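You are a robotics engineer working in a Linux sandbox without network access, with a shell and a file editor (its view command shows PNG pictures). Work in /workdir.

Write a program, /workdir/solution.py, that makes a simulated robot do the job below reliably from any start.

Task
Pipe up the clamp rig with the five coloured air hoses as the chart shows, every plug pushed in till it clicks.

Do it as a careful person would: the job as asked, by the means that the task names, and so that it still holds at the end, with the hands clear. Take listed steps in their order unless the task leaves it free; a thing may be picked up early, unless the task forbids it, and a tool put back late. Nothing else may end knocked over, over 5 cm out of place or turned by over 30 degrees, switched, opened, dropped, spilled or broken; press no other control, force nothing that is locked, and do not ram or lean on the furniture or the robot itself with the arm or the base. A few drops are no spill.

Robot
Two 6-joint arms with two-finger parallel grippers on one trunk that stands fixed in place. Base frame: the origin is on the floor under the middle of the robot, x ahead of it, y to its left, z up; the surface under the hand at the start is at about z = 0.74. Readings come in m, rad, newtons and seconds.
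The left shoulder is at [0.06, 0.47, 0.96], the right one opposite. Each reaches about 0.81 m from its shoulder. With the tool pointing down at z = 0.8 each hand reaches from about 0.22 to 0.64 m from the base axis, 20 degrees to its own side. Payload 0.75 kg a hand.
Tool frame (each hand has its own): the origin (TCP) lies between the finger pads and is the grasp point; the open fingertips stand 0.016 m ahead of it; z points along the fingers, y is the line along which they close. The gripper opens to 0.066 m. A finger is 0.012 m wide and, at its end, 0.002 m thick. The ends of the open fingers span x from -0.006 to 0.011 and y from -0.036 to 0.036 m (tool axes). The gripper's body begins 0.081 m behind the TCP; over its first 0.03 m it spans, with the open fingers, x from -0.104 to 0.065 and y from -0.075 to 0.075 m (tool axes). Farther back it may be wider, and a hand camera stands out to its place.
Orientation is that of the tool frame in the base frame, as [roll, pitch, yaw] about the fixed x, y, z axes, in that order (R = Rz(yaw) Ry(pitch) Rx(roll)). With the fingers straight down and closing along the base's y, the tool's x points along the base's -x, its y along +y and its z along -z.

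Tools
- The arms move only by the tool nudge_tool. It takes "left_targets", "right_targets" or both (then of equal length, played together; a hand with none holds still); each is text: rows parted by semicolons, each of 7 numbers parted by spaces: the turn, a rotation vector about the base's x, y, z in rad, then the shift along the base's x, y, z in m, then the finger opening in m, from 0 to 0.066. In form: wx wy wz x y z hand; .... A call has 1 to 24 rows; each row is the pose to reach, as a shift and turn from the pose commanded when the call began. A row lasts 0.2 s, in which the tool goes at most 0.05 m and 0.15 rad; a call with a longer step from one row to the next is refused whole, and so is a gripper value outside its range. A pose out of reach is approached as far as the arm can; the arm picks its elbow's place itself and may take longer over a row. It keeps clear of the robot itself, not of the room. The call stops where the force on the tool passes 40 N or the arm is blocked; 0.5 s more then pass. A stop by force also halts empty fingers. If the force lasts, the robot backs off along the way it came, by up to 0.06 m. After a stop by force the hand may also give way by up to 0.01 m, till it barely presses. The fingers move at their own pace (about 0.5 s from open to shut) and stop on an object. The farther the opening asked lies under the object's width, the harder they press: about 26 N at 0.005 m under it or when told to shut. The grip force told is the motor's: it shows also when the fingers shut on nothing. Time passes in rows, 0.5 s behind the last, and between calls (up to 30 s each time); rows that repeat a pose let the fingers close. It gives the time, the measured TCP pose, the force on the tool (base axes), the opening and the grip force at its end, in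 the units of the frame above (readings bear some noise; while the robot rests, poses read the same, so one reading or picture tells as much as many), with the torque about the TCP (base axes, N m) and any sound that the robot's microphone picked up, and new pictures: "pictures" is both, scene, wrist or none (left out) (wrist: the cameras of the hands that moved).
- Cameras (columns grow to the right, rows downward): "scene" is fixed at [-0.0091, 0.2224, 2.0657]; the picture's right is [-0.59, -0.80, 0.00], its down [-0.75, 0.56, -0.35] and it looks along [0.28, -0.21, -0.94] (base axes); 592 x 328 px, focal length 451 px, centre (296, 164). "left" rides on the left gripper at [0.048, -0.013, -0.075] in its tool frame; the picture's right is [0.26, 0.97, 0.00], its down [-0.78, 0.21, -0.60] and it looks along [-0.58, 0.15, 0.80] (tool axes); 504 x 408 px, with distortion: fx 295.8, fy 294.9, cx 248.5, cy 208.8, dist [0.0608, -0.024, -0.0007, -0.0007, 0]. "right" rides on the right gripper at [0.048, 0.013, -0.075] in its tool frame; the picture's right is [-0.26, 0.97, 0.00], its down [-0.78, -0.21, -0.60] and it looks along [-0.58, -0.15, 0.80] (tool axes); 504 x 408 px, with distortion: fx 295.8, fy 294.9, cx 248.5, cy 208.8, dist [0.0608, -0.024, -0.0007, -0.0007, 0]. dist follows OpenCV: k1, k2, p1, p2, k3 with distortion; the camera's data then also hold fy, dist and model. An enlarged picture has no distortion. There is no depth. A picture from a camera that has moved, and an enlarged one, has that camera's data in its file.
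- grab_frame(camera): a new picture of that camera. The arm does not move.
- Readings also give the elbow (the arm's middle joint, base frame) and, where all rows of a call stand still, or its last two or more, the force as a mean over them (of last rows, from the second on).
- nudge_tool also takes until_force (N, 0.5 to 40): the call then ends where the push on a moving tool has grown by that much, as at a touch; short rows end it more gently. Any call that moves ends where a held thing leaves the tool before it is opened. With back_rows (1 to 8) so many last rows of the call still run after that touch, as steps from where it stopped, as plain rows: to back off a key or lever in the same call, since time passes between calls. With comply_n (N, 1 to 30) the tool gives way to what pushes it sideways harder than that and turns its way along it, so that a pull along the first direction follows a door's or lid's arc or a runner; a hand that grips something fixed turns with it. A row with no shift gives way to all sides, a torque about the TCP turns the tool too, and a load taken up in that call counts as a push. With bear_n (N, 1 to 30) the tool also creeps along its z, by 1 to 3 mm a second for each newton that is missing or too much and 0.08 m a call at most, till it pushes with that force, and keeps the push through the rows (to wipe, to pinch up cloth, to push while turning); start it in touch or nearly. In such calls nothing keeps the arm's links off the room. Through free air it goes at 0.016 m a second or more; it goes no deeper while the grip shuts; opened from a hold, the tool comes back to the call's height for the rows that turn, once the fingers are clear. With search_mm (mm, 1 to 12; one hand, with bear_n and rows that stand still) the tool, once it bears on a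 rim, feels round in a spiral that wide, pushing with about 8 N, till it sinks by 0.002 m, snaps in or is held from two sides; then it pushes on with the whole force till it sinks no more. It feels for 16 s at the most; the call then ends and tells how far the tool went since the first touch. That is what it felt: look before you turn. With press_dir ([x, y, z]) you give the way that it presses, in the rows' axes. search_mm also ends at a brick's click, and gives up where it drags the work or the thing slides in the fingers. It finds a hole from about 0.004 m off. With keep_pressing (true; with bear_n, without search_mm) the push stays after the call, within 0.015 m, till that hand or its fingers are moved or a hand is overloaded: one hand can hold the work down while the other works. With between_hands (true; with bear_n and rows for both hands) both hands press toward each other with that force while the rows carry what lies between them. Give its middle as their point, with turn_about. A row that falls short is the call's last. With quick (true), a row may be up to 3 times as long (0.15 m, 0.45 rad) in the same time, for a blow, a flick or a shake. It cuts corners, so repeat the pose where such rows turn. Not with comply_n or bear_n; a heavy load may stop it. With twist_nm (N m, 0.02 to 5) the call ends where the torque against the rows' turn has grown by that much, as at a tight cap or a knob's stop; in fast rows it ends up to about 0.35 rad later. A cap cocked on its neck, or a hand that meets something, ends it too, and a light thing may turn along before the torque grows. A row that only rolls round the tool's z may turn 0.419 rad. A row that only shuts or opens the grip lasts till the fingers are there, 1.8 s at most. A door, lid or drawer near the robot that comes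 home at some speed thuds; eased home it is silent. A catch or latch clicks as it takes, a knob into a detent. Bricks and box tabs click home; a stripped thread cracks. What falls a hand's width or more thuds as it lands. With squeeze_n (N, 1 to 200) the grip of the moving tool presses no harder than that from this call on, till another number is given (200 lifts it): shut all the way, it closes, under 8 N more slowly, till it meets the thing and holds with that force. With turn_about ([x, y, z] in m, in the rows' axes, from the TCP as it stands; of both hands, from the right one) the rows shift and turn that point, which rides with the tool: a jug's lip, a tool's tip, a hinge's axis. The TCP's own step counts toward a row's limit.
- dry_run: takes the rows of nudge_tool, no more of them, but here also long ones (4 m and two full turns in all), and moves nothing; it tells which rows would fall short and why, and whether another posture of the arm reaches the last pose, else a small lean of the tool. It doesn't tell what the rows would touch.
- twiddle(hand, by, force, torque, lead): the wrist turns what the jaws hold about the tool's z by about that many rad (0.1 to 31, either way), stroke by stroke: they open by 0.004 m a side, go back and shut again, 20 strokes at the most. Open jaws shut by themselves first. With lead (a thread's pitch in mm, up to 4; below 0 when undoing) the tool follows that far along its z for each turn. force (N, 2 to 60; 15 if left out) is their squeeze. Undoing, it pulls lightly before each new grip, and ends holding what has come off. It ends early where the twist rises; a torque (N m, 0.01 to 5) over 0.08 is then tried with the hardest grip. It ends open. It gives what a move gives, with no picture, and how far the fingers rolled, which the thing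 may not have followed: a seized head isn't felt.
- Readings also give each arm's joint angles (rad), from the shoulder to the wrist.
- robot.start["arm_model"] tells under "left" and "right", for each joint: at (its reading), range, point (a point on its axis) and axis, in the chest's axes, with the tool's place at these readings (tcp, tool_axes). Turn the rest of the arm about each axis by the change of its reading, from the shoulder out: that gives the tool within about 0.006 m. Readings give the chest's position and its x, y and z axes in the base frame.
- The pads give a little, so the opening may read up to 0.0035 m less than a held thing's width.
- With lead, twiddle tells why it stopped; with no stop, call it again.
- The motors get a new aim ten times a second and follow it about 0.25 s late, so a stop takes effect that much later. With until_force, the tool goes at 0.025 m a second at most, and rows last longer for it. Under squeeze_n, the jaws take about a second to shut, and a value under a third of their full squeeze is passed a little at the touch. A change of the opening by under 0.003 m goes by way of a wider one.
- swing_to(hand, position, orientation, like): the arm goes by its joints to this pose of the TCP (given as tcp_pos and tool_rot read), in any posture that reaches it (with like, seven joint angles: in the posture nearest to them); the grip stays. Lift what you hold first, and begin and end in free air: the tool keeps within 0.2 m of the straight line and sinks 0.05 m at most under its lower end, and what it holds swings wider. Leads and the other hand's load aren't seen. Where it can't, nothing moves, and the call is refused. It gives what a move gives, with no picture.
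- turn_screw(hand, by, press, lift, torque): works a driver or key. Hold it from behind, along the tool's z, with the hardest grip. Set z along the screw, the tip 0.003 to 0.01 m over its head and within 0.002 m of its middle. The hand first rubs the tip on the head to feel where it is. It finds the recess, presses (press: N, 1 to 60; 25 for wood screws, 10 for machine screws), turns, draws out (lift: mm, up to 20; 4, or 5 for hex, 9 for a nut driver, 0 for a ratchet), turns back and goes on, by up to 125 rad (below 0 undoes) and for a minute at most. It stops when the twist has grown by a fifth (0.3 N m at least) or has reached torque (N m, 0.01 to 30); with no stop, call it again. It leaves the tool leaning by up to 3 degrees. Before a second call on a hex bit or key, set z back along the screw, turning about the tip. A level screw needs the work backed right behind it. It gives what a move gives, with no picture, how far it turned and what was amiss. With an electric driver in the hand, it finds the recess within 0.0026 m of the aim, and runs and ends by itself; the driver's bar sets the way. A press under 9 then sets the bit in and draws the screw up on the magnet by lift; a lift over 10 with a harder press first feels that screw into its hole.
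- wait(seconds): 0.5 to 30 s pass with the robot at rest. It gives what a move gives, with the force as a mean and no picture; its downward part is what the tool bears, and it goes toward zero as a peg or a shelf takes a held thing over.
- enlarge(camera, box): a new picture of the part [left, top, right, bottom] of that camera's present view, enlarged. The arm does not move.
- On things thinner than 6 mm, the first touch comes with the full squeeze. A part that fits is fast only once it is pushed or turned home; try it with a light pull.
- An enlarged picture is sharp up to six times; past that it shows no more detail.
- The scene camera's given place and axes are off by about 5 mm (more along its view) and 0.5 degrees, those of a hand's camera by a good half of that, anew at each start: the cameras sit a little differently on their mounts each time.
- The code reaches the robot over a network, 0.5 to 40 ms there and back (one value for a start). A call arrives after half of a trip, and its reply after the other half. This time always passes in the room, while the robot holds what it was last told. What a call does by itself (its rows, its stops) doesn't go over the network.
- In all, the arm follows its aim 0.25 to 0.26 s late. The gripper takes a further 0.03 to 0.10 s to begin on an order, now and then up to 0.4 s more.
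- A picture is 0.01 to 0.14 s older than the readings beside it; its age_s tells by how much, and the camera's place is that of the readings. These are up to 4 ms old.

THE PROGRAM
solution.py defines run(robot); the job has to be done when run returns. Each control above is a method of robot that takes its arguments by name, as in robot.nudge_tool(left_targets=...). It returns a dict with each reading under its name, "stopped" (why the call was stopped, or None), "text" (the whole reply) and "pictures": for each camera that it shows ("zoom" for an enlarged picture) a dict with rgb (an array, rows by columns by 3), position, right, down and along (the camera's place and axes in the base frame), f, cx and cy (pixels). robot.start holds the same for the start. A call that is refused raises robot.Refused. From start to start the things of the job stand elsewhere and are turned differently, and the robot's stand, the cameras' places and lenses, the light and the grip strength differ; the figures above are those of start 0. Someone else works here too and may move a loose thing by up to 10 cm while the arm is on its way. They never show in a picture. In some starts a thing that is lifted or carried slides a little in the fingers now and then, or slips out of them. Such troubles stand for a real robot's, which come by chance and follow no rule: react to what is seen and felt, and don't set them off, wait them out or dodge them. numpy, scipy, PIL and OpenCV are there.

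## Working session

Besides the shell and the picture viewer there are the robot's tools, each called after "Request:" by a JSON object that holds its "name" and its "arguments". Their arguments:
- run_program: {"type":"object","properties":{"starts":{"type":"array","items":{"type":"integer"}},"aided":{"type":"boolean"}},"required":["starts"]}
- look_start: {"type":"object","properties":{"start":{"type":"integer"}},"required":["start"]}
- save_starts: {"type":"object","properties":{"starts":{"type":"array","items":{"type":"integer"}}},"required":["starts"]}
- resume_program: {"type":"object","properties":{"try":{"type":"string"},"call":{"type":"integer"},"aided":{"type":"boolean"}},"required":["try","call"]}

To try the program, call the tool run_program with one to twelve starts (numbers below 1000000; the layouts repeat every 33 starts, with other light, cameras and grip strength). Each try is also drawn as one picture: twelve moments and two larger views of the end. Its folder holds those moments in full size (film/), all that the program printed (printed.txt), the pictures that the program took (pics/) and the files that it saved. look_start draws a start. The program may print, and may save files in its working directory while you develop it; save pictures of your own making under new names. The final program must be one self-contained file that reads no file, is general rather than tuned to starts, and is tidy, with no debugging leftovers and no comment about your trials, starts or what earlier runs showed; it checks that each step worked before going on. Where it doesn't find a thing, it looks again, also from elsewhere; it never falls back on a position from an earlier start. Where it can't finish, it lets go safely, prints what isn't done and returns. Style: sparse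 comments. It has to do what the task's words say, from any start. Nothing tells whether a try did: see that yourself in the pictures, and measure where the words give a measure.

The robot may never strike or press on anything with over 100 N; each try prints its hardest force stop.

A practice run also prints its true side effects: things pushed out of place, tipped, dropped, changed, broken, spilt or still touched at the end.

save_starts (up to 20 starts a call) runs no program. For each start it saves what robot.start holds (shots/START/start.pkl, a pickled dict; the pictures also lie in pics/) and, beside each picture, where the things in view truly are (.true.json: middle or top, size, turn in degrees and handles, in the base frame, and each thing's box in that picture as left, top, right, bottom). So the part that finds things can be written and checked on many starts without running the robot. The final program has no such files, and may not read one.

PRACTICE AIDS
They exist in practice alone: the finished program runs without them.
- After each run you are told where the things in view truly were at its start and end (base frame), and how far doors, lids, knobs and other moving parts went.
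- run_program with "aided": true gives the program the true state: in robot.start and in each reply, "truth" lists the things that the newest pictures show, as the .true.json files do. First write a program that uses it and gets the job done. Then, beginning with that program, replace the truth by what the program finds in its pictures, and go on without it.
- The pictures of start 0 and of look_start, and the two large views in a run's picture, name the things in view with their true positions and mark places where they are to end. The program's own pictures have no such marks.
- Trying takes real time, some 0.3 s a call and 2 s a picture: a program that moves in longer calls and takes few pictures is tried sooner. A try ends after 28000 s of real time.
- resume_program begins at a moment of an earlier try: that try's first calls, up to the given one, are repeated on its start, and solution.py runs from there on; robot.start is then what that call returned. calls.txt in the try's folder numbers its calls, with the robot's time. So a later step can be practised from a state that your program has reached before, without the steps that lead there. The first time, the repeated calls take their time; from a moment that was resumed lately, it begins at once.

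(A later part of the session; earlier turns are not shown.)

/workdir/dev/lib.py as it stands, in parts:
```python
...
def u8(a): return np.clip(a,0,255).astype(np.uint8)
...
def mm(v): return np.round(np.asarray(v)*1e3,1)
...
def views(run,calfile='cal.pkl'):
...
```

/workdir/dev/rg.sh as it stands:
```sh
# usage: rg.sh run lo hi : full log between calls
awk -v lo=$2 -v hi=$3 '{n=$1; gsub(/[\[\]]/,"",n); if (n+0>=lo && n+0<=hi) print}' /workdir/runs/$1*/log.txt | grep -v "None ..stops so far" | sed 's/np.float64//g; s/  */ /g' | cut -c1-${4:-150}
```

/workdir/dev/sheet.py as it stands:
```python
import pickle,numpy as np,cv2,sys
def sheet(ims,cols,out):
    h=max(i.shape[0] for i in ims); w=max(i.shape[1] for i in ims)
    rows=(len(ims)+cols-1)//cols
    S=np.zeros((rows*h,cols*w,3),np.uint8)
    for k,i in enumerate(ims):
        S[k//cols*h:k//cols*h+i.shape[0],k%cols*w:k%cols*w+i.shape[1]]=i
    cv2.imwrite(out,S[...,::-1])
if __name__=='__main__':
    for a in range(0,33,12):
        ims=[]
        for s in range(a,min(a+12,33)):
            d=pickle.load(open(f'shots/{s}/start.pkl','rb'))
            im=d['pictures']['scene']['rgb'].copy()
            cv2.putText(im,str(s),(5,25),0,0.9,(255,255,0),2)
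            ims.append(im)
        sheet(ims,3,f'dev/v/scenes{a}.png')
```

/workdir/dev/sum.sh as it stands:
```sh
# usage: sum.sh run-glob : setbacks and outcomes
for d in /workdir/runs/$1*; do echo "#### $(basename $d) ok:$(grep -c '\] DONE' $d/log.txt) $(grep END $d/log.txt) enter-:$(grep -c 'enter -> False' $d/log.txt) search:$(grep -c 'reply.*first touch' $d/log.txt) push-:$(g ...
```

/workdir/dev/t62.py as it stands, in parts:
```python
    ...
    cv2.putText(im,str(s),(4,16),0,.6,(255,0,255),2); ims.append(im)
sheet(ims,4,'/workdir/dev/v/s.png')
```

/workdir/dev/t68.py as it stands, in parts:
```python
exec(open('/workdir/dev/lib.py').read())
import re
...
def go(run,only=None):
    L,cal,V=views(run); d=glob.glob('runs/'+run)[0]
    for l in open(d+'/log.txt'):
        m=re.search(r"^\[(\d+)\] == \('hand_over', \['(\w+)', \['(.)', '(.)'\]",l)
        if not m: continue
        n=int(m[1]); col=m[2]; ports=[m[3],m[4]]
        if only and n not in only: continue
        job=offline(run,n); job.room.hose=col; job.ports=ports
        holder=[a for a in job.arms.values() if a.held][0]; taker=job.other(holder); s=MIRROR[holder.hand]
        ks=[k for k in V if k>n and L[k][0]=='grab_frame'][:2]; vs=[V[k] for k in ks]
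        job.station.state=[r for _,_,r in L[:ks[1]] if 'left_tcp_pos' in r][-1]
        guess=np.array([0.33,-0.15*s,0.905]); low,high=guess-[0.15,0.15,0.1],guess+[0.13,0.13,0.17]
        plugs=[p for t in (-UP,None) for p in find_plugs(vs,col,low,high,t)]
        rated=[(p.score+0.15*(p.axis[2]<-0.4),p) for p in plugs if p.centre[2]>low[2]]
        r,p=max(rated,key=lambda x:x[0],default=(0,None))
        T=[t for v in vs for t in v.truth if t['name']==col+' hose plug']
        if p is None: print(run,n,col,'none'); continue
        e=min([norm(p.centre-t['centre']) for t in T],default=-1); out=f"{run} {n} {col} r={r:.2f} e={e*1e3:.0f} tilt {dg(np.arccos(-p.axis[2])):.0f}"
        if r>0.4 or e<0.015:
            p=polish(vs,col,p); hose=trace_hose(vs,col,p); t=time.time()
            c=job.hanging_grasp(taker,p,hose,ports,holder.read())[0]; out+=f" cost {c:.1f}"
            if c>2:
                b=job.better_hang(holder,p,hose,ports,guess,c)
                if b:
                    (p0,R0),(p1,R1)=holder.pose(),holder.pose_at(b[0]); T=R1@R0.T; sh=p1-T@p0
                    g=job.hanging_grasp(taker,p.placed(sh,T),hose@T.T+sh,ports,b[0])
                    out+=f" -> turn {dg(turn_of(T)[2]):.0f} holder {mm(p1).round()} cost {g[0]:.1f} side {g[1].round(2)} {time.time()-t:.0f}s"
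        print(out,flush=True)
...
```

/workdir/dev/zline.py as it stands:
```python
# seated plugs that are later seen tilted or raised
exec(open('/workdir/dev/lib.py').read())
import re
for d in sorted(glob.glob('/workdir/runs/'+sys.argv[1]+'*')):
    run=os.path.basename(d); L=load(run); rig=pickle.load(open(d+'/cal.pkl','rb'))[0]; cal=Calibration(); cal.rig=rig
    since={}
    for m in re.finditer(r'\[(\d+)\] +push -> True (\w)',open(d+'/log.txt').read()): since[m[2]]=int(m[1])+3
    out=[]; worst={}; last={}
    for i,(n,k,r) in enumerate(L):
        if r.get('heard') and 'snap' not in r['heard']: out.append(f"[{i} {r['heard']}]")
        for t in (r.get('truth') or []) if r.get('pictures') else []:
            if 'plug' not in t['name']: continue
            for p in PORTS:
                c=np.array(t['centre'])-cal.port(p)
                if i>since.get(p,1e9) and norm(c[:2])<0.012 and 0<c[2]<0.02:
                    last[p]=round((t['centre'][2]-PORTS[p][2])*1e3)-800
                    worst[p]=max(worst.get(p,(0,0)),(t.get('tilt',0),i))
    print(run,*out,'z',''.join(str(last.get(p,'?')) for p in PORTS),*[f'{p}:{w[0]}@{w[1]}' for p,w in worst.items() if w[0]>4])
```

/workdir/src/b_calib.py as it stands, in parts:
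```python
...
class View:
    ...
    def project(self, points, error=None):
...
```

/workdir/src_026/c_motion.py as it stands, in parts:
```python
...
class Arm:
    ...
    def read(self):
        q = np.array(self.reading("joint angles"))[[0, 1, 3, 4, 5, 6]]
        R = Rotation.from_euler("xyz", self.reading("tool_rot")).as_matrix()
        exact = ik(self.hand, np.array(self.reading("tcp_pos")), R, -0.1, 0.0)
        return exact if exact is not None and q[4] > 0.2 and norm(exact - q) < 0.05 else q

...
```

Request:
{"name": "run_program", "arguments": {"starts": [10,6,26,29,21,23,16,14,18,19], "aided": true}}

```text
start 10: the program ran to its end; ended at 2071 s after 942 calls; force stops 0; side effects: ar red hose a is still touched; picture: runs/027_start10/film.png
truly, at the start (base frame, m): red air hose middle [0.354, -0.262, 0.745]; red hose plug middle [0.323, -0.231, 0.748], turned 33.0 degrees; red hose plug middle [0.301, -0.198, 0.748], turned -143.0 degrees; blue air hose middle [0.404, 0.253, 0.751]; blue hose plug middle [0.331, 0.335, 0.748], turned -58.0 degrees; blue hose plug middle [0.347, 0.347, 0.747], turned 134.0 degrees; yellow air hose middle [0.534, -0.408, 0.744]; yellow hose plug middle [0.433, -0.458, 0.747], turned -165.0 degrees; yellow hose plug middle [0.422, -0.417, 0.747], turned -164.0 degrees; green air hose middle [0.376, 0.249, 0.746]; green hose plug middle [0.301, 0.168, 0.748], turned 131.0 degrees; green hose plug middle [0.283, 0.189, 0.748], turned 145.0 degrees; white air hose middle [0.281, -0.169, 0.744]; white hose plug middle [0.269, -0.085, 0.747], turned 79.0 degrees; white hose plug middle [0.31, -0.094, 0.747], turned 83.0 degrees
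truly, at the end (base frame, m): red air hose middle [0.218, -0.162, 1.056]; red hose plug middle [0.24, -0.103, 1.124], turned -15.0 degrees; red hose plug middle [0.25, -0.141, 0.935], turned -167.0 degrees; blue air hose middle [0.461, -0.04, 0.898]; blue hose plug middle [0.517, -0.036, 0.801], turned -69.0 degrees; blue hose plug middle [0.411, -0.017, 0.8], turned -116.0 degrees; yellow air hose middle [0.465, -0.022, 0.895]; yellow hose plug middle [0.41, 0.037, 0.8], turned 76.0 degrees; yellow hose plug middle [0.517, -0.085, 0.8], turned 61.0 degrees; green air hose middle [0.469, -0.112, 0.907]; green hose plug middle [0.518, -0.133, 0.8], turned 86.0 degrees; green hose plug middle [0.41, -0.107, 0.8], turned -16.0 degrees; white air hose middle [0.435, -0.176, 0.875]; white hose plug middle [0.41, -0.161, 0.8], turned -113.0 degrees; white hose plug middle [0.517, -0.181, 0.8], turned 59.0 degrees

start 6: the program ran to its end; ended at 1029 s after 562 calls; force stops 1, the hardest at 40 N; side effects: none; picture: runs/027_start6/film.png
truly, at the start (base frame, m): red air hose middle [0.368, -0.261, 0.744]; red hose plug middle [0.272, -0.258, 0.747], turned -176.0 degrees; red hose plug middle [0.269, -0.216, 0.747], turned 178.0 degrees; blue air hose middle [0.401, 0.381, 0.744]; blue hose plug middle [0.32, 0.305, 0.747], turned -148.0 degrees; blue hose plug middle [0.297, 0.34, 0.747], turned -147.0 degrees; yellow air hose middle [0.444, -0.454, 0.744]; yellow hose plug middle [0.333, -0.436, 0.747], turned 160.0 degrees; yellow hose plug middle [0.348, -0.397, 0.747], turned 161.0 degrees; green air hose middle [0.423, 0.192, 0.744]; green hose plug middle [0.313, 0.173, 0.747], turned 178.0 degrees; green hose plug middle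 [0.314, 0.215, 0.747], turned 179.0 degrees; white air hose middle [0.276, -0.127, 0.744]; white hose plug middle [0.265, -0.013, 0.747], turned 117.0 degrees; hose chart middle [0.701, -0.089, 0.873], turned -103.0 degrees
truly, at the end (base frame, m): red air hose middle [0.478, 0.031, 0.902]; red hose plug middle [0.468, 0.011, 0.8], turned 64.0 degrees; red hose plug middle [0.468, 0.096, 0.811], turned -26.0 degrees; blue air hose middle [0.426, -0.008, 0.9]; blue hose plug middle [0.468, -0.037, 0.8], turned 100.0 degrees; blue hose plug middle [0.36, -0.017, 0.8], turned -80.0 degrees; yellow air hose middle [0.409, -0.026, 0.895]; yellow hose plug middle [0.36, 0.037, 0.8], turned 69.0 degrees; yellow hose plug middle [0.468, -0.085, 0.8], turned 69.0 degrees; green air hose middle [0.42, -0.11, 0.907]; green hose plug middle [0.468, -0.133, 0.8], turned 93.0 degrees; green hose plug middle [0.36, -0.107, 0.801], turned -15.0 degrees; white air hose middle [0.418, -0.172, 0.908]; white hose plug middle [0.468, -0.181, 0.8], turned 64.0 degrees; white hose plug middle [0.36, -0.162, 0.8], turned 108.0 degrees

start 26: the program ran to its end; ended at 1237 s after 682 calls; force stops 0; side effects: none; picture: runs/027_start26/film.png
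truly, at the start (base frame, m): red air hose middle [0.392, -0.213, 0.752]; red hose plug middle [0.293, -0.24, 0.748], turned 174.0 degrees; red hose plug middle [0.279, -0.201, 0.747], turned -157.0 degrees; blue air hose middle [0.522, 0.282, 0.744]; blue hose plug middle [0.411, 0.265, 0.747], turned 177.0 degrees; blue hose plug middle [0.413, 0.307, 0.747], turned 179.0 degrees; yellow air hose middle [0.42, -0.453, 0.744]; yellow hose plug middle [0.309, -0.442, 0.747], turned 164.0 degrees; yellow hose plug middle [0.32, -0.402, 0.747], turned 165.0 degrees; green air hose middle [0.365, 0.146, 0.744]; green hose plug middle [0.272, 0.095, 0.748], turned 160.0 degrees; green hose plug middle [0.287, 0.134, 0.747], turned 154.0 degrees; white air hose middle [0.285, -0.162, 0.749]; white hose plug middle [0.267, -0.053, 0.747], turned 81.0 degrees; white hose plug middle [0.309, -0.054, 0.748], turned 86.0 degrees
truly, at the end (base frame, m): red air hose middle [0.535, 0.07, 0.908]; red hose plug middle [0.517, 0.095, 0.81], turned 141.0 degrees; red hose plug middle [0.518, 0.011, 0.8], turned -126.0 degrees; blue air hose middle [0.473, -0.017, 0.905]; blue hose plug middle [0.518, -0.037, 0.8], turned 89.0 degrees; blue hose plug middle [0.411, -0.017, 0.8], turned -68.0 degrees; yellow air hose middle [0.448, -0.033, 0.889]; yellow hose plug middle [0.41, 0.037, 0.8], turned 81.0 degrees; yellow hose plug middle [0.517, -0.085, 0.8], turned 66.0 degrees; green air hose middle [0.452, -0.074, 0.881]; green hose plug middle [0.518, -0.133, 0.8], turned 66.0 degrees; white air hose middle [0.463, -0.174, 0.908]; white hose plug middle [0.517, -0.181, 0.8], turned 50.0 degrees; white hose plug middle [0.41, -0.162, 0.8], turned 75.0 degrees

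start 29: the program ran to its end; ended at 1098 s after 605 calls; force stops 0; side effects: none; picture: runs/027_start29/film.png
truly, at the start (base frame, m): red air hose middle [0.497, -0.197, 0.746]; red hose plug middle [0.39, -0.18, 0.748], turned -178.0 degrees; red hose plug middle [0.399, -0.152, 0.75], turned -46.0 degrees; blue air hose middle [0.502, 0.494, 0.744]; blue hose plug middle [0.405, 0.439, 0.747], turned -162.0 degrees; blue hose plug middle [0.392, 0.478, 0.747], turned -160.0 degrees; yellow air hose middle [0.407, -0.307, 0.744]; yellow hose plug middle [0.309, -0.365, 0.747], turned -157.0 degrees; yellow hose plug middle [0.3, -0.333, 0.747], turned -152.0 degrees; green air hose middle [0.375, 0.245, 0.744]; green hose plug middle [0.274, 0.197, 0.748], turned 168.0 degrees; green hose plug middle [0.285, 0.238, 0.747], turned 163.0 degrees; white air hose middle [0.249, -0.002, 0.744]; white hose plug middle [0.271, 0.108, 0.747], turned 66.0 degrees; white hose plug middle [0.31, 0.092, 0.747], turned 68.0 degrees
truly, at the end (base frame, m): red air hose middle [0.514, 0.146, 0.911]; red hose plug middle [0.518, 0.111, 0.8], turned -126.0 degrees; red hose plug middle [0.518, 0.195, 0.811], turned -80.0 degrees; blue air hose middle [0.474, 0.083, 0.903]; blue hose plug middle [0.518, 0.063, 0.8], turned 53.0 degrees; blue hose plug middle [0.41, 0.083, 0.8], turned -79.0 degrees; yellow air hose middle [0.45, 0.068, 0.891]; yellow hose plug middle [0.411, 0.137, 0.8], turned 109.0 degrees; yellow hose plug middle [0.518, 0.015, 0.8], turned 68.0 degrees; green air hose middle [0.453, 0.017, 0.89]; green hose plug middle [0.518, -0.033, 0.8], turned 79.0 degrees; white air hose middle [0.469, -0.06, 0.907]; white hose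 plug middle [0.518, -0.081, 0.8], turned 98.0 degrees; white hose plug middle [0.41, -0.061, 0.8], turned -4.0 degrees

start 21: the program ran to its end; ended at 1571 s after 859 calls; force stops 1, the hardest at 41 N; side effects: none; picture: runs/027_start21/film.png
truly, at the start (base frame, m): red air hose middle [0.467, -0.245, 0.744]; red hose plug middle [0.381, -0.256, 0.747], turned -154.0 degrees; red hose plug middle [0.363, -0.218, 0.747], turned -143.0 degrees; blue air hose middle [0.502, 0.332, 0.744]; blue hose plug middle [0.401, 0.284, 0.747], turned -166.0 degrees; blue hose plug middle [0.39, 0.324, 0.747], turned -165.0 degrees; yellow air hose middle [0.45, -0.403, 0.744]; yellow hose plug middle [0.338, -0.414, 0.747], turned 175.0 degrees; yellow hose plug middle [0.342, -0.372, 0.747], turned 176.0 degrees; green air hose middle [0.517, 0.168, 0.744]; green hose plug middle [0.405, 0.186, 0.747], turned 155.0 degrees; green hose plug middle [0.423, 0.224, 0.747], turned 155.0 degrees; white air hose middle [0.328, -0.013, 0.744]; white hose plug middle [0.326, 0.099, 0.747], turned 79.0 degrees; white hose plug middle [0.367, 0.092, 0.747], turned 81.0 degrees
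truly, at the end (base frame, m): red air hose middle [0.609, 0.054, 0.884]; red hose plug middle [0.568, 0.095, 0.81], turned 41.0 degrees; red hose plug middle [0.568, 0.012, 0.8], turned 74.0 degrees; blue air hose middle [0.528, -0.008, 0.9]; blue hose plug middle [0.568, -0.037, 0.8], turned 88.0 degrees; blue hose plug middle [0.46, -0.016, 0.801], turned -73.0 degrees; yellow air hose middle [0.527, -0.018, 0.9]; yellow hose plug middle [0.568, -0.085, 0.8], turned 62.0 degrees; yellow hose plug middle [0.46, 0.037, 0.8], turned -106.0 degrees; green air hose middle [0.517, -0.105, 0.906]; green hose plug middle [0.568, -0.132, 0.8], turned 90.0 degrees; green hose plug middle [0.46, -0.107, 0.8], turned -13.0 degrees; white air hose middle [0.54, -0.192, 0.849]; white hose plug middle [0.568, -0.18, 0.8], turned 43.0 degrees; white hose plug middle [0.46, -0.162, 0.8], turned -81.0 degrees

start 23: the program ran to its end; ended at 1232 s after 721 calls; force stops 0; side effects: none; picture: runs/027_start23/film.png
truly, at the start (base frame, m): red air hose middle [0.431, -0.159, 0.785]; red hose plug middle [0.37, -0.237, 0.748], turned 38.0 degrees; red hose plug middle [0.345, -0.203, 0.748], turned -140.0 degrees; blue air hose middle [0.516, 0.389, 0.744]; blue hose plug middle [0.444, 0.303, 0.747], turned -142.0 degrees; blue hose plug middle [0.417, 0.336, 0.747], turned -141.0 degrees; yellow air hose middle [0.518, -0.344, 0.744]; yellow hose plug middle [0.439, -0.424, 0.747], turned -145.0 degrees; yellow hose plug middle [0.415, -0.389, 0.747], turned -144.0 degrees; green air hose middle [0.495, 0.265, 0.744]; green hose plug middle [0.411, 0.191, 0.747], turned -151.0 degrees; green hose plug middle [0.39, 0.228, 0.747], turned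 -149.0 degrees; white air hose middle [0.367, -0.011, 0.744]; white hose plug middle [0.32, 0.091, 0.747], turned 103.0 degrees; white hose plug middle [0.361, 0.101, 0.747], turned 105.0 degrees
truly, at the end (base frame, m): red air hose middle [0.519, 0.035, 0.834]; red hose plug middle [0.568, 0.095, 0.811], turned 36.0 degrees; red hose plug middle [0.567, 0.011, 0.8], turned 11.0 degrees; blue air hose middle [0.509, -0.016, 0.907]; blue hose plug middle [0.568, -0.037, 0.8], turned 94.0 degrees; blue hose plug middle [0.461, -0.017, 0.8], turned 124.0 degrees; yellow air hose middle [0.52, -0.016, 0.896]; yellow hose plug middle [0.46, 0.037, 0.8], turned 79.0 degrees; yellow hose plug middle [0.568, -0.084, 0.8], turned 63.0 degrees; green air hose middle [0.519, -0.111, 0.907]; green hose plug middle [0.568, -0.133, 0.8], turned 84.0 degrees; green hose plug middle [0.46, -0.108, 0.801], turned -19.0 degrees; white air hose middle [0.513, -0.171, 0.908]; white hose plug middle [0.568, -0.181, 0.8], turned 55.0 degrees; white hose plug middle [0.46, -0.162, 0.8], turned 113.0 degrees

start 16: the program ran to its end; ended at 875 s after 520 calls; force stops 0; side effects: none; picture: runs/027_start16/film.png
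truly, at the start (base frame, m): red air hose middle [0.437, -0.32, 0.744]; red hose plug middle [0.327, -0.295, 0.747], turned 158.0 degrees; red hose plug middle [0.345, -0.258, 0.747], turned 157.0 degrees; blue air hose middle [0.509, 0.322, 0.744]; blue hose plug middle [0.401, 0.306, 0.747], turned 177.0 degrees; blue hose plug middle [0.399, 0.327, 0.747], turned -173.0 degrees; yellow air hose middle [0.479, -0.361, 0.75]; yellow hose plug middle [0.426, -0.453, 0.749], turned 76.0 degrees; yellow hose plug middle [0.404, -0.441, 0.748], turned -139.0 degrees; green air hose middle [0.426, 0.242, 0.744]; green hose plug middle [0.323, 0.192, 0.747], turned -164.0 degrees; green hose plug middle [0.316, 0.233, 0.747], turned -161.0 degrees; white air hose middle [0.342, -0.094, 0.744]; white hose plug middle [0.334, 0.018, 0.747], turned 82.0 degrees; white hose plug middle [0.375, 0.013, 0.747], turned 84.0 degrees
truly, at the end (base frame, m): red air hose middle [0.573, 0.048, 0.914]; red hose plug middle [0.568, 0.011, 0.8], turned 58.0 degrees; red hose plug middle [0.568, 0.095, 0.81], turned -84.0 degrees; blue air hose middle [0.522, -0.017, 0.904]; blue hose plug middle [0.568, -0.037, 0.8], turned 77.0 degrees; blue hose plug middle [0.46, -0.017, 0.8], turned -72.0 degrees; yellow air hose middle [0.528, -0.017, 0.899]; yellow hose plug middle [0.46, 0.037, 0.801], turned 83.0 degrees; yellow hose plug middle [0.568, -0.085, 0.8], turned -133.0 degrees; green air hose middle [0.52, -0.111, 0.907]; green hose plug middle [0.568, -0.133, 0.8], turned 82.0 degrees; green hose plug middle [0.46, -0.107, 0.801], turned -15.0 degrees; white air hose middle [0.516, -0.165, 0.908]; white hose plug middle [0.568, -0.181, 0.8], turned 66.0 degrees; white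 hose plug middle [0.46, -0.162, 0.8], turned 69.0 degrees

start 14: the program ran to its end; ended at 939 s after 552 calls; force stops 0; side effects: none; picture: runs/027_start14/film.png
truly, at the start (base frame, m): red air hose middle [0.493, -0.303, 0.744]; red hose plug middle [0.382, -0.311, 0.747], turned 173.0 degrees; red hose plug middle [0.387, -0.27, 0.747], turned 174.0 degrees; blue air hose middle [0.394, 0.328, 0.744]; blue hose plug middle [0.289, 0.29, 0.747], turned -172.0 degrees; blue hose plug middle [0.282, 0.332, 0.747], turned -170.0 degrees; yellow air hose middle [0.404, -0.401, 0.744]; yellow hose plug middle [0.293, -0.384, 0.747], turned 160.0 degrees; yellow hose plug middle [0.307, -0.345, 0.747], turned 161.0 degrees; green air hose middle [0.504, 0.232, 0.744]; green hose plug middle [0.396, 0.202, 0.747], turned -177.0 degrees; green hose plug middle [0.392, 0.244, 0.747], turned -175.0 degrees; white air hose middle [0.283, -0.037, 0.744]; white hose plug middle [0.283, 0.075, 0.747], turned 78.0 degrees; white hose plug middle [0.324, 0.067, 0.747], turned 80.0 degrees
truly, at the end (base frame, m): red air hose middle [0.522, 0.045, 0.914]; red hose plug middle [0.518, 0.011, 0.8], turned 19.0 degrees; red hose plug middle [0.518, 0.095, 0.811], turned -81.0 degrees; blue air hose middle [0.472, -0.017, 0.905]; blue hose plug middle [0.518, -0.037, 0.8], turned 79.0 degrees; blue hose plug middle [0.41, -0.017, 0.8], turned -73.0 degrees; yellow air hose middle [0.482, -0.015, 0.896]; yellow hose plug middle [0.518, -0.085, 0.8], turned 63.0 degrees; yellow hose plug middle [0.41, 0.037, 0.8], turned -126.0 degrees; green air hose middle [0.47, -0.112, 0.907]; green hose plug middle [0.518, -0.133, 0.8], turned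 83.0 degrees; green hose plug middle [0.41, -0.107, 0.8], turned -19.0 degrees; white air hose middle [0.467, -0.167, 0.908]; white hose plug middle [0.518, -0.181, 0.8], turned 61.0 degrees; white hose plug middle [0.411, -0.162, 0.8], turned 92.0 degrees

start 18: the program ran to its end; ended at 901 s after 547 calls; force stops 0; side effects: none; picture: runs/027_start18/film.png
truly, at the start (base frame, m): red air hose middle [0.535, -0.324, 0.744]; red hose plug middle [0.424, -0.317, 0.747], turned 166.0 degrees; red hose plug middle [0.434, -0.277, 0.747], turned 166.0 degrees; blue air hose middle [0.4, 0.288, 0.744]; blue hose plug middle [0.289, 0.278, 0.747], turned 173.0 degrees; blue hose plug middle [0.293, 0.32, 0.747], turned 175.0 degrees; yellow air hose middle [0.399, -0.45, 0.744]; yellow hose plug middle [0.287, -0.447, 0.747], turned 168.0 degrees; yellow hose plug middle [0.296, -0.406, 0.747], turned 169.0 degrees; green air hose middle [0.464, 0.166, 0.744]; green hose plug middle [0.352, 0.188, 0.747], turned 151.0 degrees; green hose plug middle [0.372, 0.225, 0.747], turned 151.0 degrees; white air hose middle [0.318, -0.017, 0.744]; white hose plug middle [0.282, 0.089, 0.747], turned 96.0 degrees; white hose plug middle [0.324, 0.095, 0.747], turned 98.0 degrees
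truly, at the end (base frame, m): red air hose middle [0.522, 0.05, 0.915]; red hose plug middle [0.518, 0.011, 0.8], turned 65.0 degrees; red hose plug middle [0.517, 0.095, 0.811], turned -38.0 degrees; blue air hose middle [0.474, -0.013, 0.904]; blue hose plug middle [0.518, -0.037, 0.8], turned 90.0 degrees; blue hose plug middle [0.41, -0.016, 0.801], turned -63.0 degrees; yellow air hose middle [0.472, -0.02, 0.904]; yellow hose plug middle [0.518, -0.085, 0.8], turned 64.0 degrees; yellow hose plug middle [0.41, 0.037, 0.801], turned -53.0 degrees; green air hose middle [0.464, -0.104, 0.906]; green hose plug middle [0.518, -0.133, 0.8], turned 93.0 degrees; white air hose middle [0.464, -0.17, 0.909]; white hose plug middle [0.517, -0.181, 0.8], turned 56.0 degrees; white hose plug middle [0.41, -0.162, 0.8], turned 71.0 degrees

start 19: the program ran to its end; ended at 1013 s after 596 calls; force stops 0; side effects: none; picture: runs/027_start19/film.png
truly, at the start (base frame, m): red air hose middle [0.404, -0.311, 0.744]; red hose plug middle [0.297, -0.278, 0.747], turned 152.0 degrees; red hose plug middle [0.317, -0.241, 0.747], turned 152.0 degrees; blue air hose middle [0.529, 0.295, 0.744]; blue hose plug middle [0.42, 0.276, 0.747], turned 179.0 degrees; blue hose plug middle [0.418, 0.302, 0.747], turned -174.0 degrees; yellow air hose middle [0.456, -0.4, 0.744]; yellow hose plug middle [0.354, -0.446, 0.747], turned -167.0 degrees; yellow hose plug middle [0.344, -0.405, 0.747], turned -166.0 degrees; green air hose middle [0.446, 0.215, 0.744]; green hose plug middle [0.344, 0.167, 0.747], turned -167.0 degrees; green hose plug middle [0.334, 0.208, 0.747], turned -165.0 degrees; white air hose middle [0.321, -0.056, 0.744];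 white hose plug middle [0.276, 0.044, 0.747], turned 108.0 degrees; white hose plug middle [0.316, 0.057, 0.747], turned 108.0 degrees; hose chart middle [0.727, 0.014, 0.873], turned -86.0 degrees
truly, at the end (base frame, m): red air hose middle [0.523, 0.045, 0.914]; red hose plug middle [0.518, 0.011, 0.8], turned 22.0 degrees; red hose plug middle [0.518, 0.095, 0.81], turned -88.0 degrees; blue air hose middle [0.475, -0.009, 0.901]; blue hose plug middle [0.518, -0.037, 0.8], turned 96.0 degrees; blue hose plug middle [0.41, -0.017, 0.8], turned -87.0 degrees; yellow air hose middle [0.473, -0.021, 0.901]; yellow hose plug middle [0.517, -0.085, 0.8], turned 61.0 degrees; yellow hose plug middle [0.41, 0.037, 0.8], turned -104.0 degrees; green air hose middle [0.468, -0.11, 0.908]; green hose plug middle [0.41, -0.107, 0.8], turned -6.0 degrees; white air hose middle [0.471, -0.164, 0.907]; white hose plug middle [0.518, -0.181, 0.8], turned 48.0 degrees; white hose plug middle [0.41, -0.162, 0.8], turned 121.0 degrees
```

```bash
cd /workdir; sh dev/sum.sh 027 150; python3 dev/zline.py 027; sh dev/rg.sh 027_start10 55 200 125 | grep -v " tip \[.*F\|tip run\|close_in\|find red 1" | head -60
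```

```text
#### 027_start10 ok:4 [942] END 2063.7 enter-:2 search:0 push-:0
10 [75] red hose: the hanging red plug wasn't found
[347] FAILED red 935.1 [[0.286, -0.205, 0.752], [0.308, -0.181, 0.753]]
5 [836] red hose: the hanging red plug wasn't found
[941] ENOUGH
#### 027_start14 ok:5 [552] END 939.4 enter-:1 search:0 push-:0
[253] yellow hose: the plug in the left hand can't be brought to its port
#### 027_start16 ok:5 [520] END 875.0 enter-:1 search:0 push-:0
#### 027_start18 ok:5 [547] END 901.4 enter-:1 search:0 push-:0
#### 027_start19 ok:5 [596] END 1013.2 enter-:3 search:0 push-:0
[450] white hose:  row 1 (right hand): the held thing left the tool; the commanded pose is now the measured one
#### 027_start21 ok:5 [859] END 1571.4 enter-:4 search:0 push-:0
[448] white hose:  row 9 (right hand): the held thing left the tool; the commanded pose is now the measured one
2 [571] white hose: port D is hidden
2 [623] white hose: the plug in the right hand has to be laid down better
[668] white hose:  row 12 (right hand): the force on the tool passed its limit at 41 N (the readings are from after the stop); the commanded pose is n
[675] white hose: it has come out of port 4
#### 027_start23 ok:5 [721] END 1232.1 enter-:5 search:0 push-:1
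[58] red hose: the plug in the right hand is not held
[357] blue hose: the plug in the left hand didn't click into port B
[362] blue hose: the blue plug is no longer where it was
#### 027_start26 ok:5 [682] END 1236.8 enter-:2 search:0 push-:1
[79] red hose: the plug in the right hand can't be brought to its port
[199] red hose: the plug in the left hand didn't click into port S
[570] white hose: the right arm can't reach that far
[610] white hose: no loose white plug was found that can be gripped
#### 027_start29 ok:5 [605] END 1097.6 enter-:1 search:0 push-:0
3 [75] red hose: the hanging red plug wasn't found
[249] blue hose: something is in the way to the blue plug
#### 027_start6 ok:5 [562] END 1028.8 enter-:0 search:0 push-:0
[481] white hose:  row 1 (right hand): the force on the tool passed its limit at 40 N (the readings are from after the stop); the commanded pose is no
027_start10 z ??10000000
027_start14 z 1000000000
027_start16 z 0000001010
027_start18 z 1000001100
027_start19 z 0000000000
027_start21 [446 thud] [588 thud] [669 pop] z 0000000100
027_start23 z 1000000010 S:6@357
027_start26 z 0000000010
027_start29 z 1000000000
027_start6 z 1000000010
[59] held right tip [36.6 1.5 28.5] slant 62.4 y 2.0 s=0.67 w=13.4 | [ 321. -232.2 776.4] tilt 94 az -148 s=0.67 err [7. 3.8 
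[60] == ('hand_over', ['red', ['S', 'P']]) t 109.0 cpu 25
[63] held right tip [35.2 0.9 30.4] slant 58.1 y 0.7 s=0.71 w=13.3 | [ 224.2 -152.1 1128.7] tilt 66 az 179 s=0.71 err [5.2 6.
[71] find red 2 | [ 260.4 -191.6 935.2] tilt 53 az 94 s=0.15 err [17.4 -7.6 1.2] ttilt 86
[71] find red 2 | [ 261.3 -201.3 945. ] tilt 118 az -50 s=0.17 err [ 18.3 -17.3 11. ] ttilt 86
[75] find red 2 | [ 404.4 -209.1 786.3] tilt 56 az -61 s=0.20 err [ 161.4 -25.1 -147.7] ttilt 86
[75] PRINT red hose: the hanging red plug wasn't found
[75] == ('recover', "the hanging red plug wasn't found") t 156.4 cpu 52
[76] == ('hand_over', ['red', ['S', 'P']]) t 166.9 cpu 52
[79] held right tip [36.3 0.1 28.9] slant 61.7 y -0.4 s=0.72 w=13.1 | [ 235.6 -94.2 1124.6] tilt 71 az 150 s=0.72 err [4.6 5.
[87] find red 2 | [ 265.2 -121.5 927. ] tilt 85 az 89 s=0.19 err [20.2 13.5 -6. ] ttilt 85
[91] find red 2 | [ 331.5 -242.6 881.2] tilt 46 az 25 s=0.20 err [ 92.5 -109.6 -49.8] ttilt 86 | [ 254.7 -158.3 931.6] tilt 3
[91] find red 2 | [ 331.5 -242.6 881.2] tilt 46 az 25 s=0.20 err [ 92.5 -109.6 -49.8] ttilt 86 | [ 248.7 -150.5 936.2] tilt 4
[91] PRINT red hose: the hanging red plug wasn't found
[91] == ('recover', "the hanging red plug wasn't found") t 214.8 cpu 81
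[92] == ('hand_over', ['red', ['S', 'P']]) t 226.2 cpu 81
[95] held right tip [36.4 0.5 28.6] slant 61.7 y 0.1 s=0.74 w=13.3 | [ 233.8 -196.3 1123.7] tilt 70 az -155 s=0.74 err [4.8 6
[99] find red 2 | [ 268. -223.6 932.2] tilt 83 az 160 s=0.29 err [ 7. -7.6 0.2] ttilt 85
[99] find red 2 | [ 268. -223.8 932.2] tilt 83 az 160 s=0.29 err [ 7. -7.8 0.2] ttilt 85
[103] find red 2 | [ 295. -284.7 917.3] tilt 80 az 177 s=0.20 err [ 34. -68.7 -14.7] ttilt 85
[103] find red 2 | [ 294.2 -282.5 917.8] tilt 80 az 176 s=0.20 err [ 33.2 -66.5 -14.2] ttilt 85 | [ 285.1 -222.2 939.2] tilt 
[107] find red 2 | [ 274.1 -252.7 924.8] tilt 82 az 169 s=0.20 err [ 13.1 -36.7 -7.2] ttilt 85 | [ 279.5 -285.5 915.5] tilt 7
[107] find red 2 | [ 274.2 -252.8 924.7] tilt 82 az 168 s=0.20 err [ 13.2 -36.8 -7.3] ttilt 85 | [ 351.1 -165.7 830.1] tilt 7
[107] PRINT red hose: the hanging red plug wasn't found
[107] == ('recover', "the hanging red plug wasn't found") t 273.2 cpu 109
[107] put_down right 13.3
[113] == ('fetch', ['red', ['S', 'P']]) t 294.3 cpu 110
[137] find red 2 | [ 284. -193.1 753.9] tilt 86 az 149 s=0.65 err [5. 3.9 0.9] ttilt 89 | [ 328.8 -177.7 753.9] tilt 91 az 13
[137] cost None
[137] take right side [-0.15 -0.12 0.98] 50.0
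[139] refind [ 287. -195.9 755.3] tilt 88 az 148 s=0.73 err [8. 1.1 2.3] ttilt 89 moved [ 3. -2.8 1.6]
[141] refind [ 285.8 -195.1 754.3] tilt 88 az 149 s=0.77 err [6.8 1.9 1.3] ttilt 89 moved [-1.1 0.8 -1. ]
[148] held right tip [25.6 1.3 22.8] slant 60.3 y 2.6 s=0.66 w=15.8 | [ 287.4 -199.4 782.3] tilt 99 az 148 s=0.66 err [7.4 2.
[149] == ('hand_over', ['red', ['S', 'P']]) t 358.5 cpu 128
[152] held right tip [24. 0.7 25.3] slant 57.5 y 2.1 s=0.63 w=15.8 | [ 236.3 -148.8 1127. ] tilt 66 az 178 s=0.63 err [ 5.3 6
[156] find red 2 | [ 258.3 -266.8 937.6] tilt 78 az 148 s=0.18 err [ 9.3 -82.8 -5.4] ttilt 84
[156] find red 2 | [ 268.8 -212.3 946.3] tilt 98 az -52 s=0.18 err [ 19.8 -28.3 3.3] ttilt 84
[160] find red 2 | [ 271.4 -199.1 950.3] tilt 103 az -33 s=0.19 err [ 22.4 -15.1 7.3] ttilt 84
[164] find red 2 | [ 402.6 -206.4 788.2] tilt 55 az -62 s=0.19 err [ 153.6 -22.4 -154.8] ttilt 84
[164] PRINT red hose: the hanging red plug wasn't found
[164] == ('recover', "the hanging red plug wasn't found") t 409.6 cpu 161
[165] == ('hand_over', ['red', ['S', 'P']]) t 421.8 cpu 161
[168] held right tip [23.9 0.4 25.6] slant 57.7 y 1.2 s=0.64 w=15.8 | [ 248. -100.3 1127.3] tilt 67 az 148 s=0.64 err [ 5. 5.
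[172] find red 2 | [ 250.5 -166.7 949.3] tilt 93 az -77 s=0.16 err [ 7.5 -27.7 5.3] ttilt 85
[176] find red 2 | [ 248.3 -137.4 949.4] tilt 79 az 98 s=0.26 err [5.3 0.6 5.4] ttilt 84
[176] find red 2 | [ 248.3 -137.4 949.4] tilt 79 az 98 s=0.26 err [5.3 0.6 5.4] ttilt 84 | [ 284. -148.8 941.2] tilt 77 az 87
[180] find red 2 | [ 412.7 -212.1 783.9] tilt 56 az -62 s=0.19 err [ 169.7 -74.1 -159.1] ttilt 84
[180] find red 2 | [ 415.4 -212.6 784. ] tilt 76 az -44 s=0.18 err [ 172.4 -74.6 -159. ] ttilt 84
[180] PRINT red hose: the hanging red plug wasn't found
[180] == ('recover', "the hanging red plug wasn't found") t 470.9 cpu 192
[181] == ('hand_over', ['red', ['S', 'P']]) t 482.6 cpu 192
[184] held right tip [25.8 1. 22.7] slant 62.1 y 1.9 s=0.69 w=15.8 | [ 243.6 -193. 1127.8] tilt 71 az -157 s=0.69 err [4.6 7.
[188] find red 2 | [ 273.9 -231.5 944.2] tilt 84 az 165 s=0.30 err [ 6.9 -11.5 0.2] ttilt 84
[188] find red 2 | [ 274. -231.7 944.2] tilt 84 az 165 s=0.30 err [ 7. -11.7 0.2] ttilt 84
[192] find red 2 | [ 298.4 -286.9 934.5] tilt 80 az 179 s=0.21 err [ 32.4 -65.9 -10.5] ttilt 84 | [ 286.4 -219.4 951.2] tilt 
[196] find red 2 | [ 285.4 -289.8 933.1] tilt 76 az -178 s=0.20 err [ 19.4 -67.8 -13.9] ttilt 84
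[196] find red 2 | [ 280.1 -260.5 940.4] tilt 82 az 172 s=0.21 err [ 14.1 -38.5 -6.6] ttilt 84
[196] PRINT red hose: the hanging red plug wasn't found
[196] == ('recover', "the hanging red plug wasn't found") t 531.7 cpu 222
[196] put_down right 15.7
```

```bash
cd /workdir && cat > dev/t69.py <<'E'
exec(open('/workdir/dev/lib.py').read())
run=sys.argv[1]; col=sys.argv[2]; L,cal,V=views(run); ims=[]
for a in sys.argv[3:]:
    lo,hi=map(int,a.split('-'))
    for k in [k for k in V if lo<=k<=hi and L[k][0]=='grab_frame']:
        v=V[k]; im=u8(v.rgb).copy()
        for t in v.truth:
            if t['name']==col+' hose plug': cv2.circle(im,tuple(int(x) for x in v.project(np.array(t['centre']))),26,(0,255,255),1)
        cv2.putText(im,f"{k} {mm(v.eye).round()}",(4,16),0,.5,(255,0,255),2); ims.append(cv2.resize(im,(336,272),interpolation=cv2.INTER_AREA))
sheet(ims,6 if len(ims)>8 else 4,'/workdir/dev/v/s.png')
E
python3 dev/t69.py 027_start10 red 64-107
```

```text
(no output)
```

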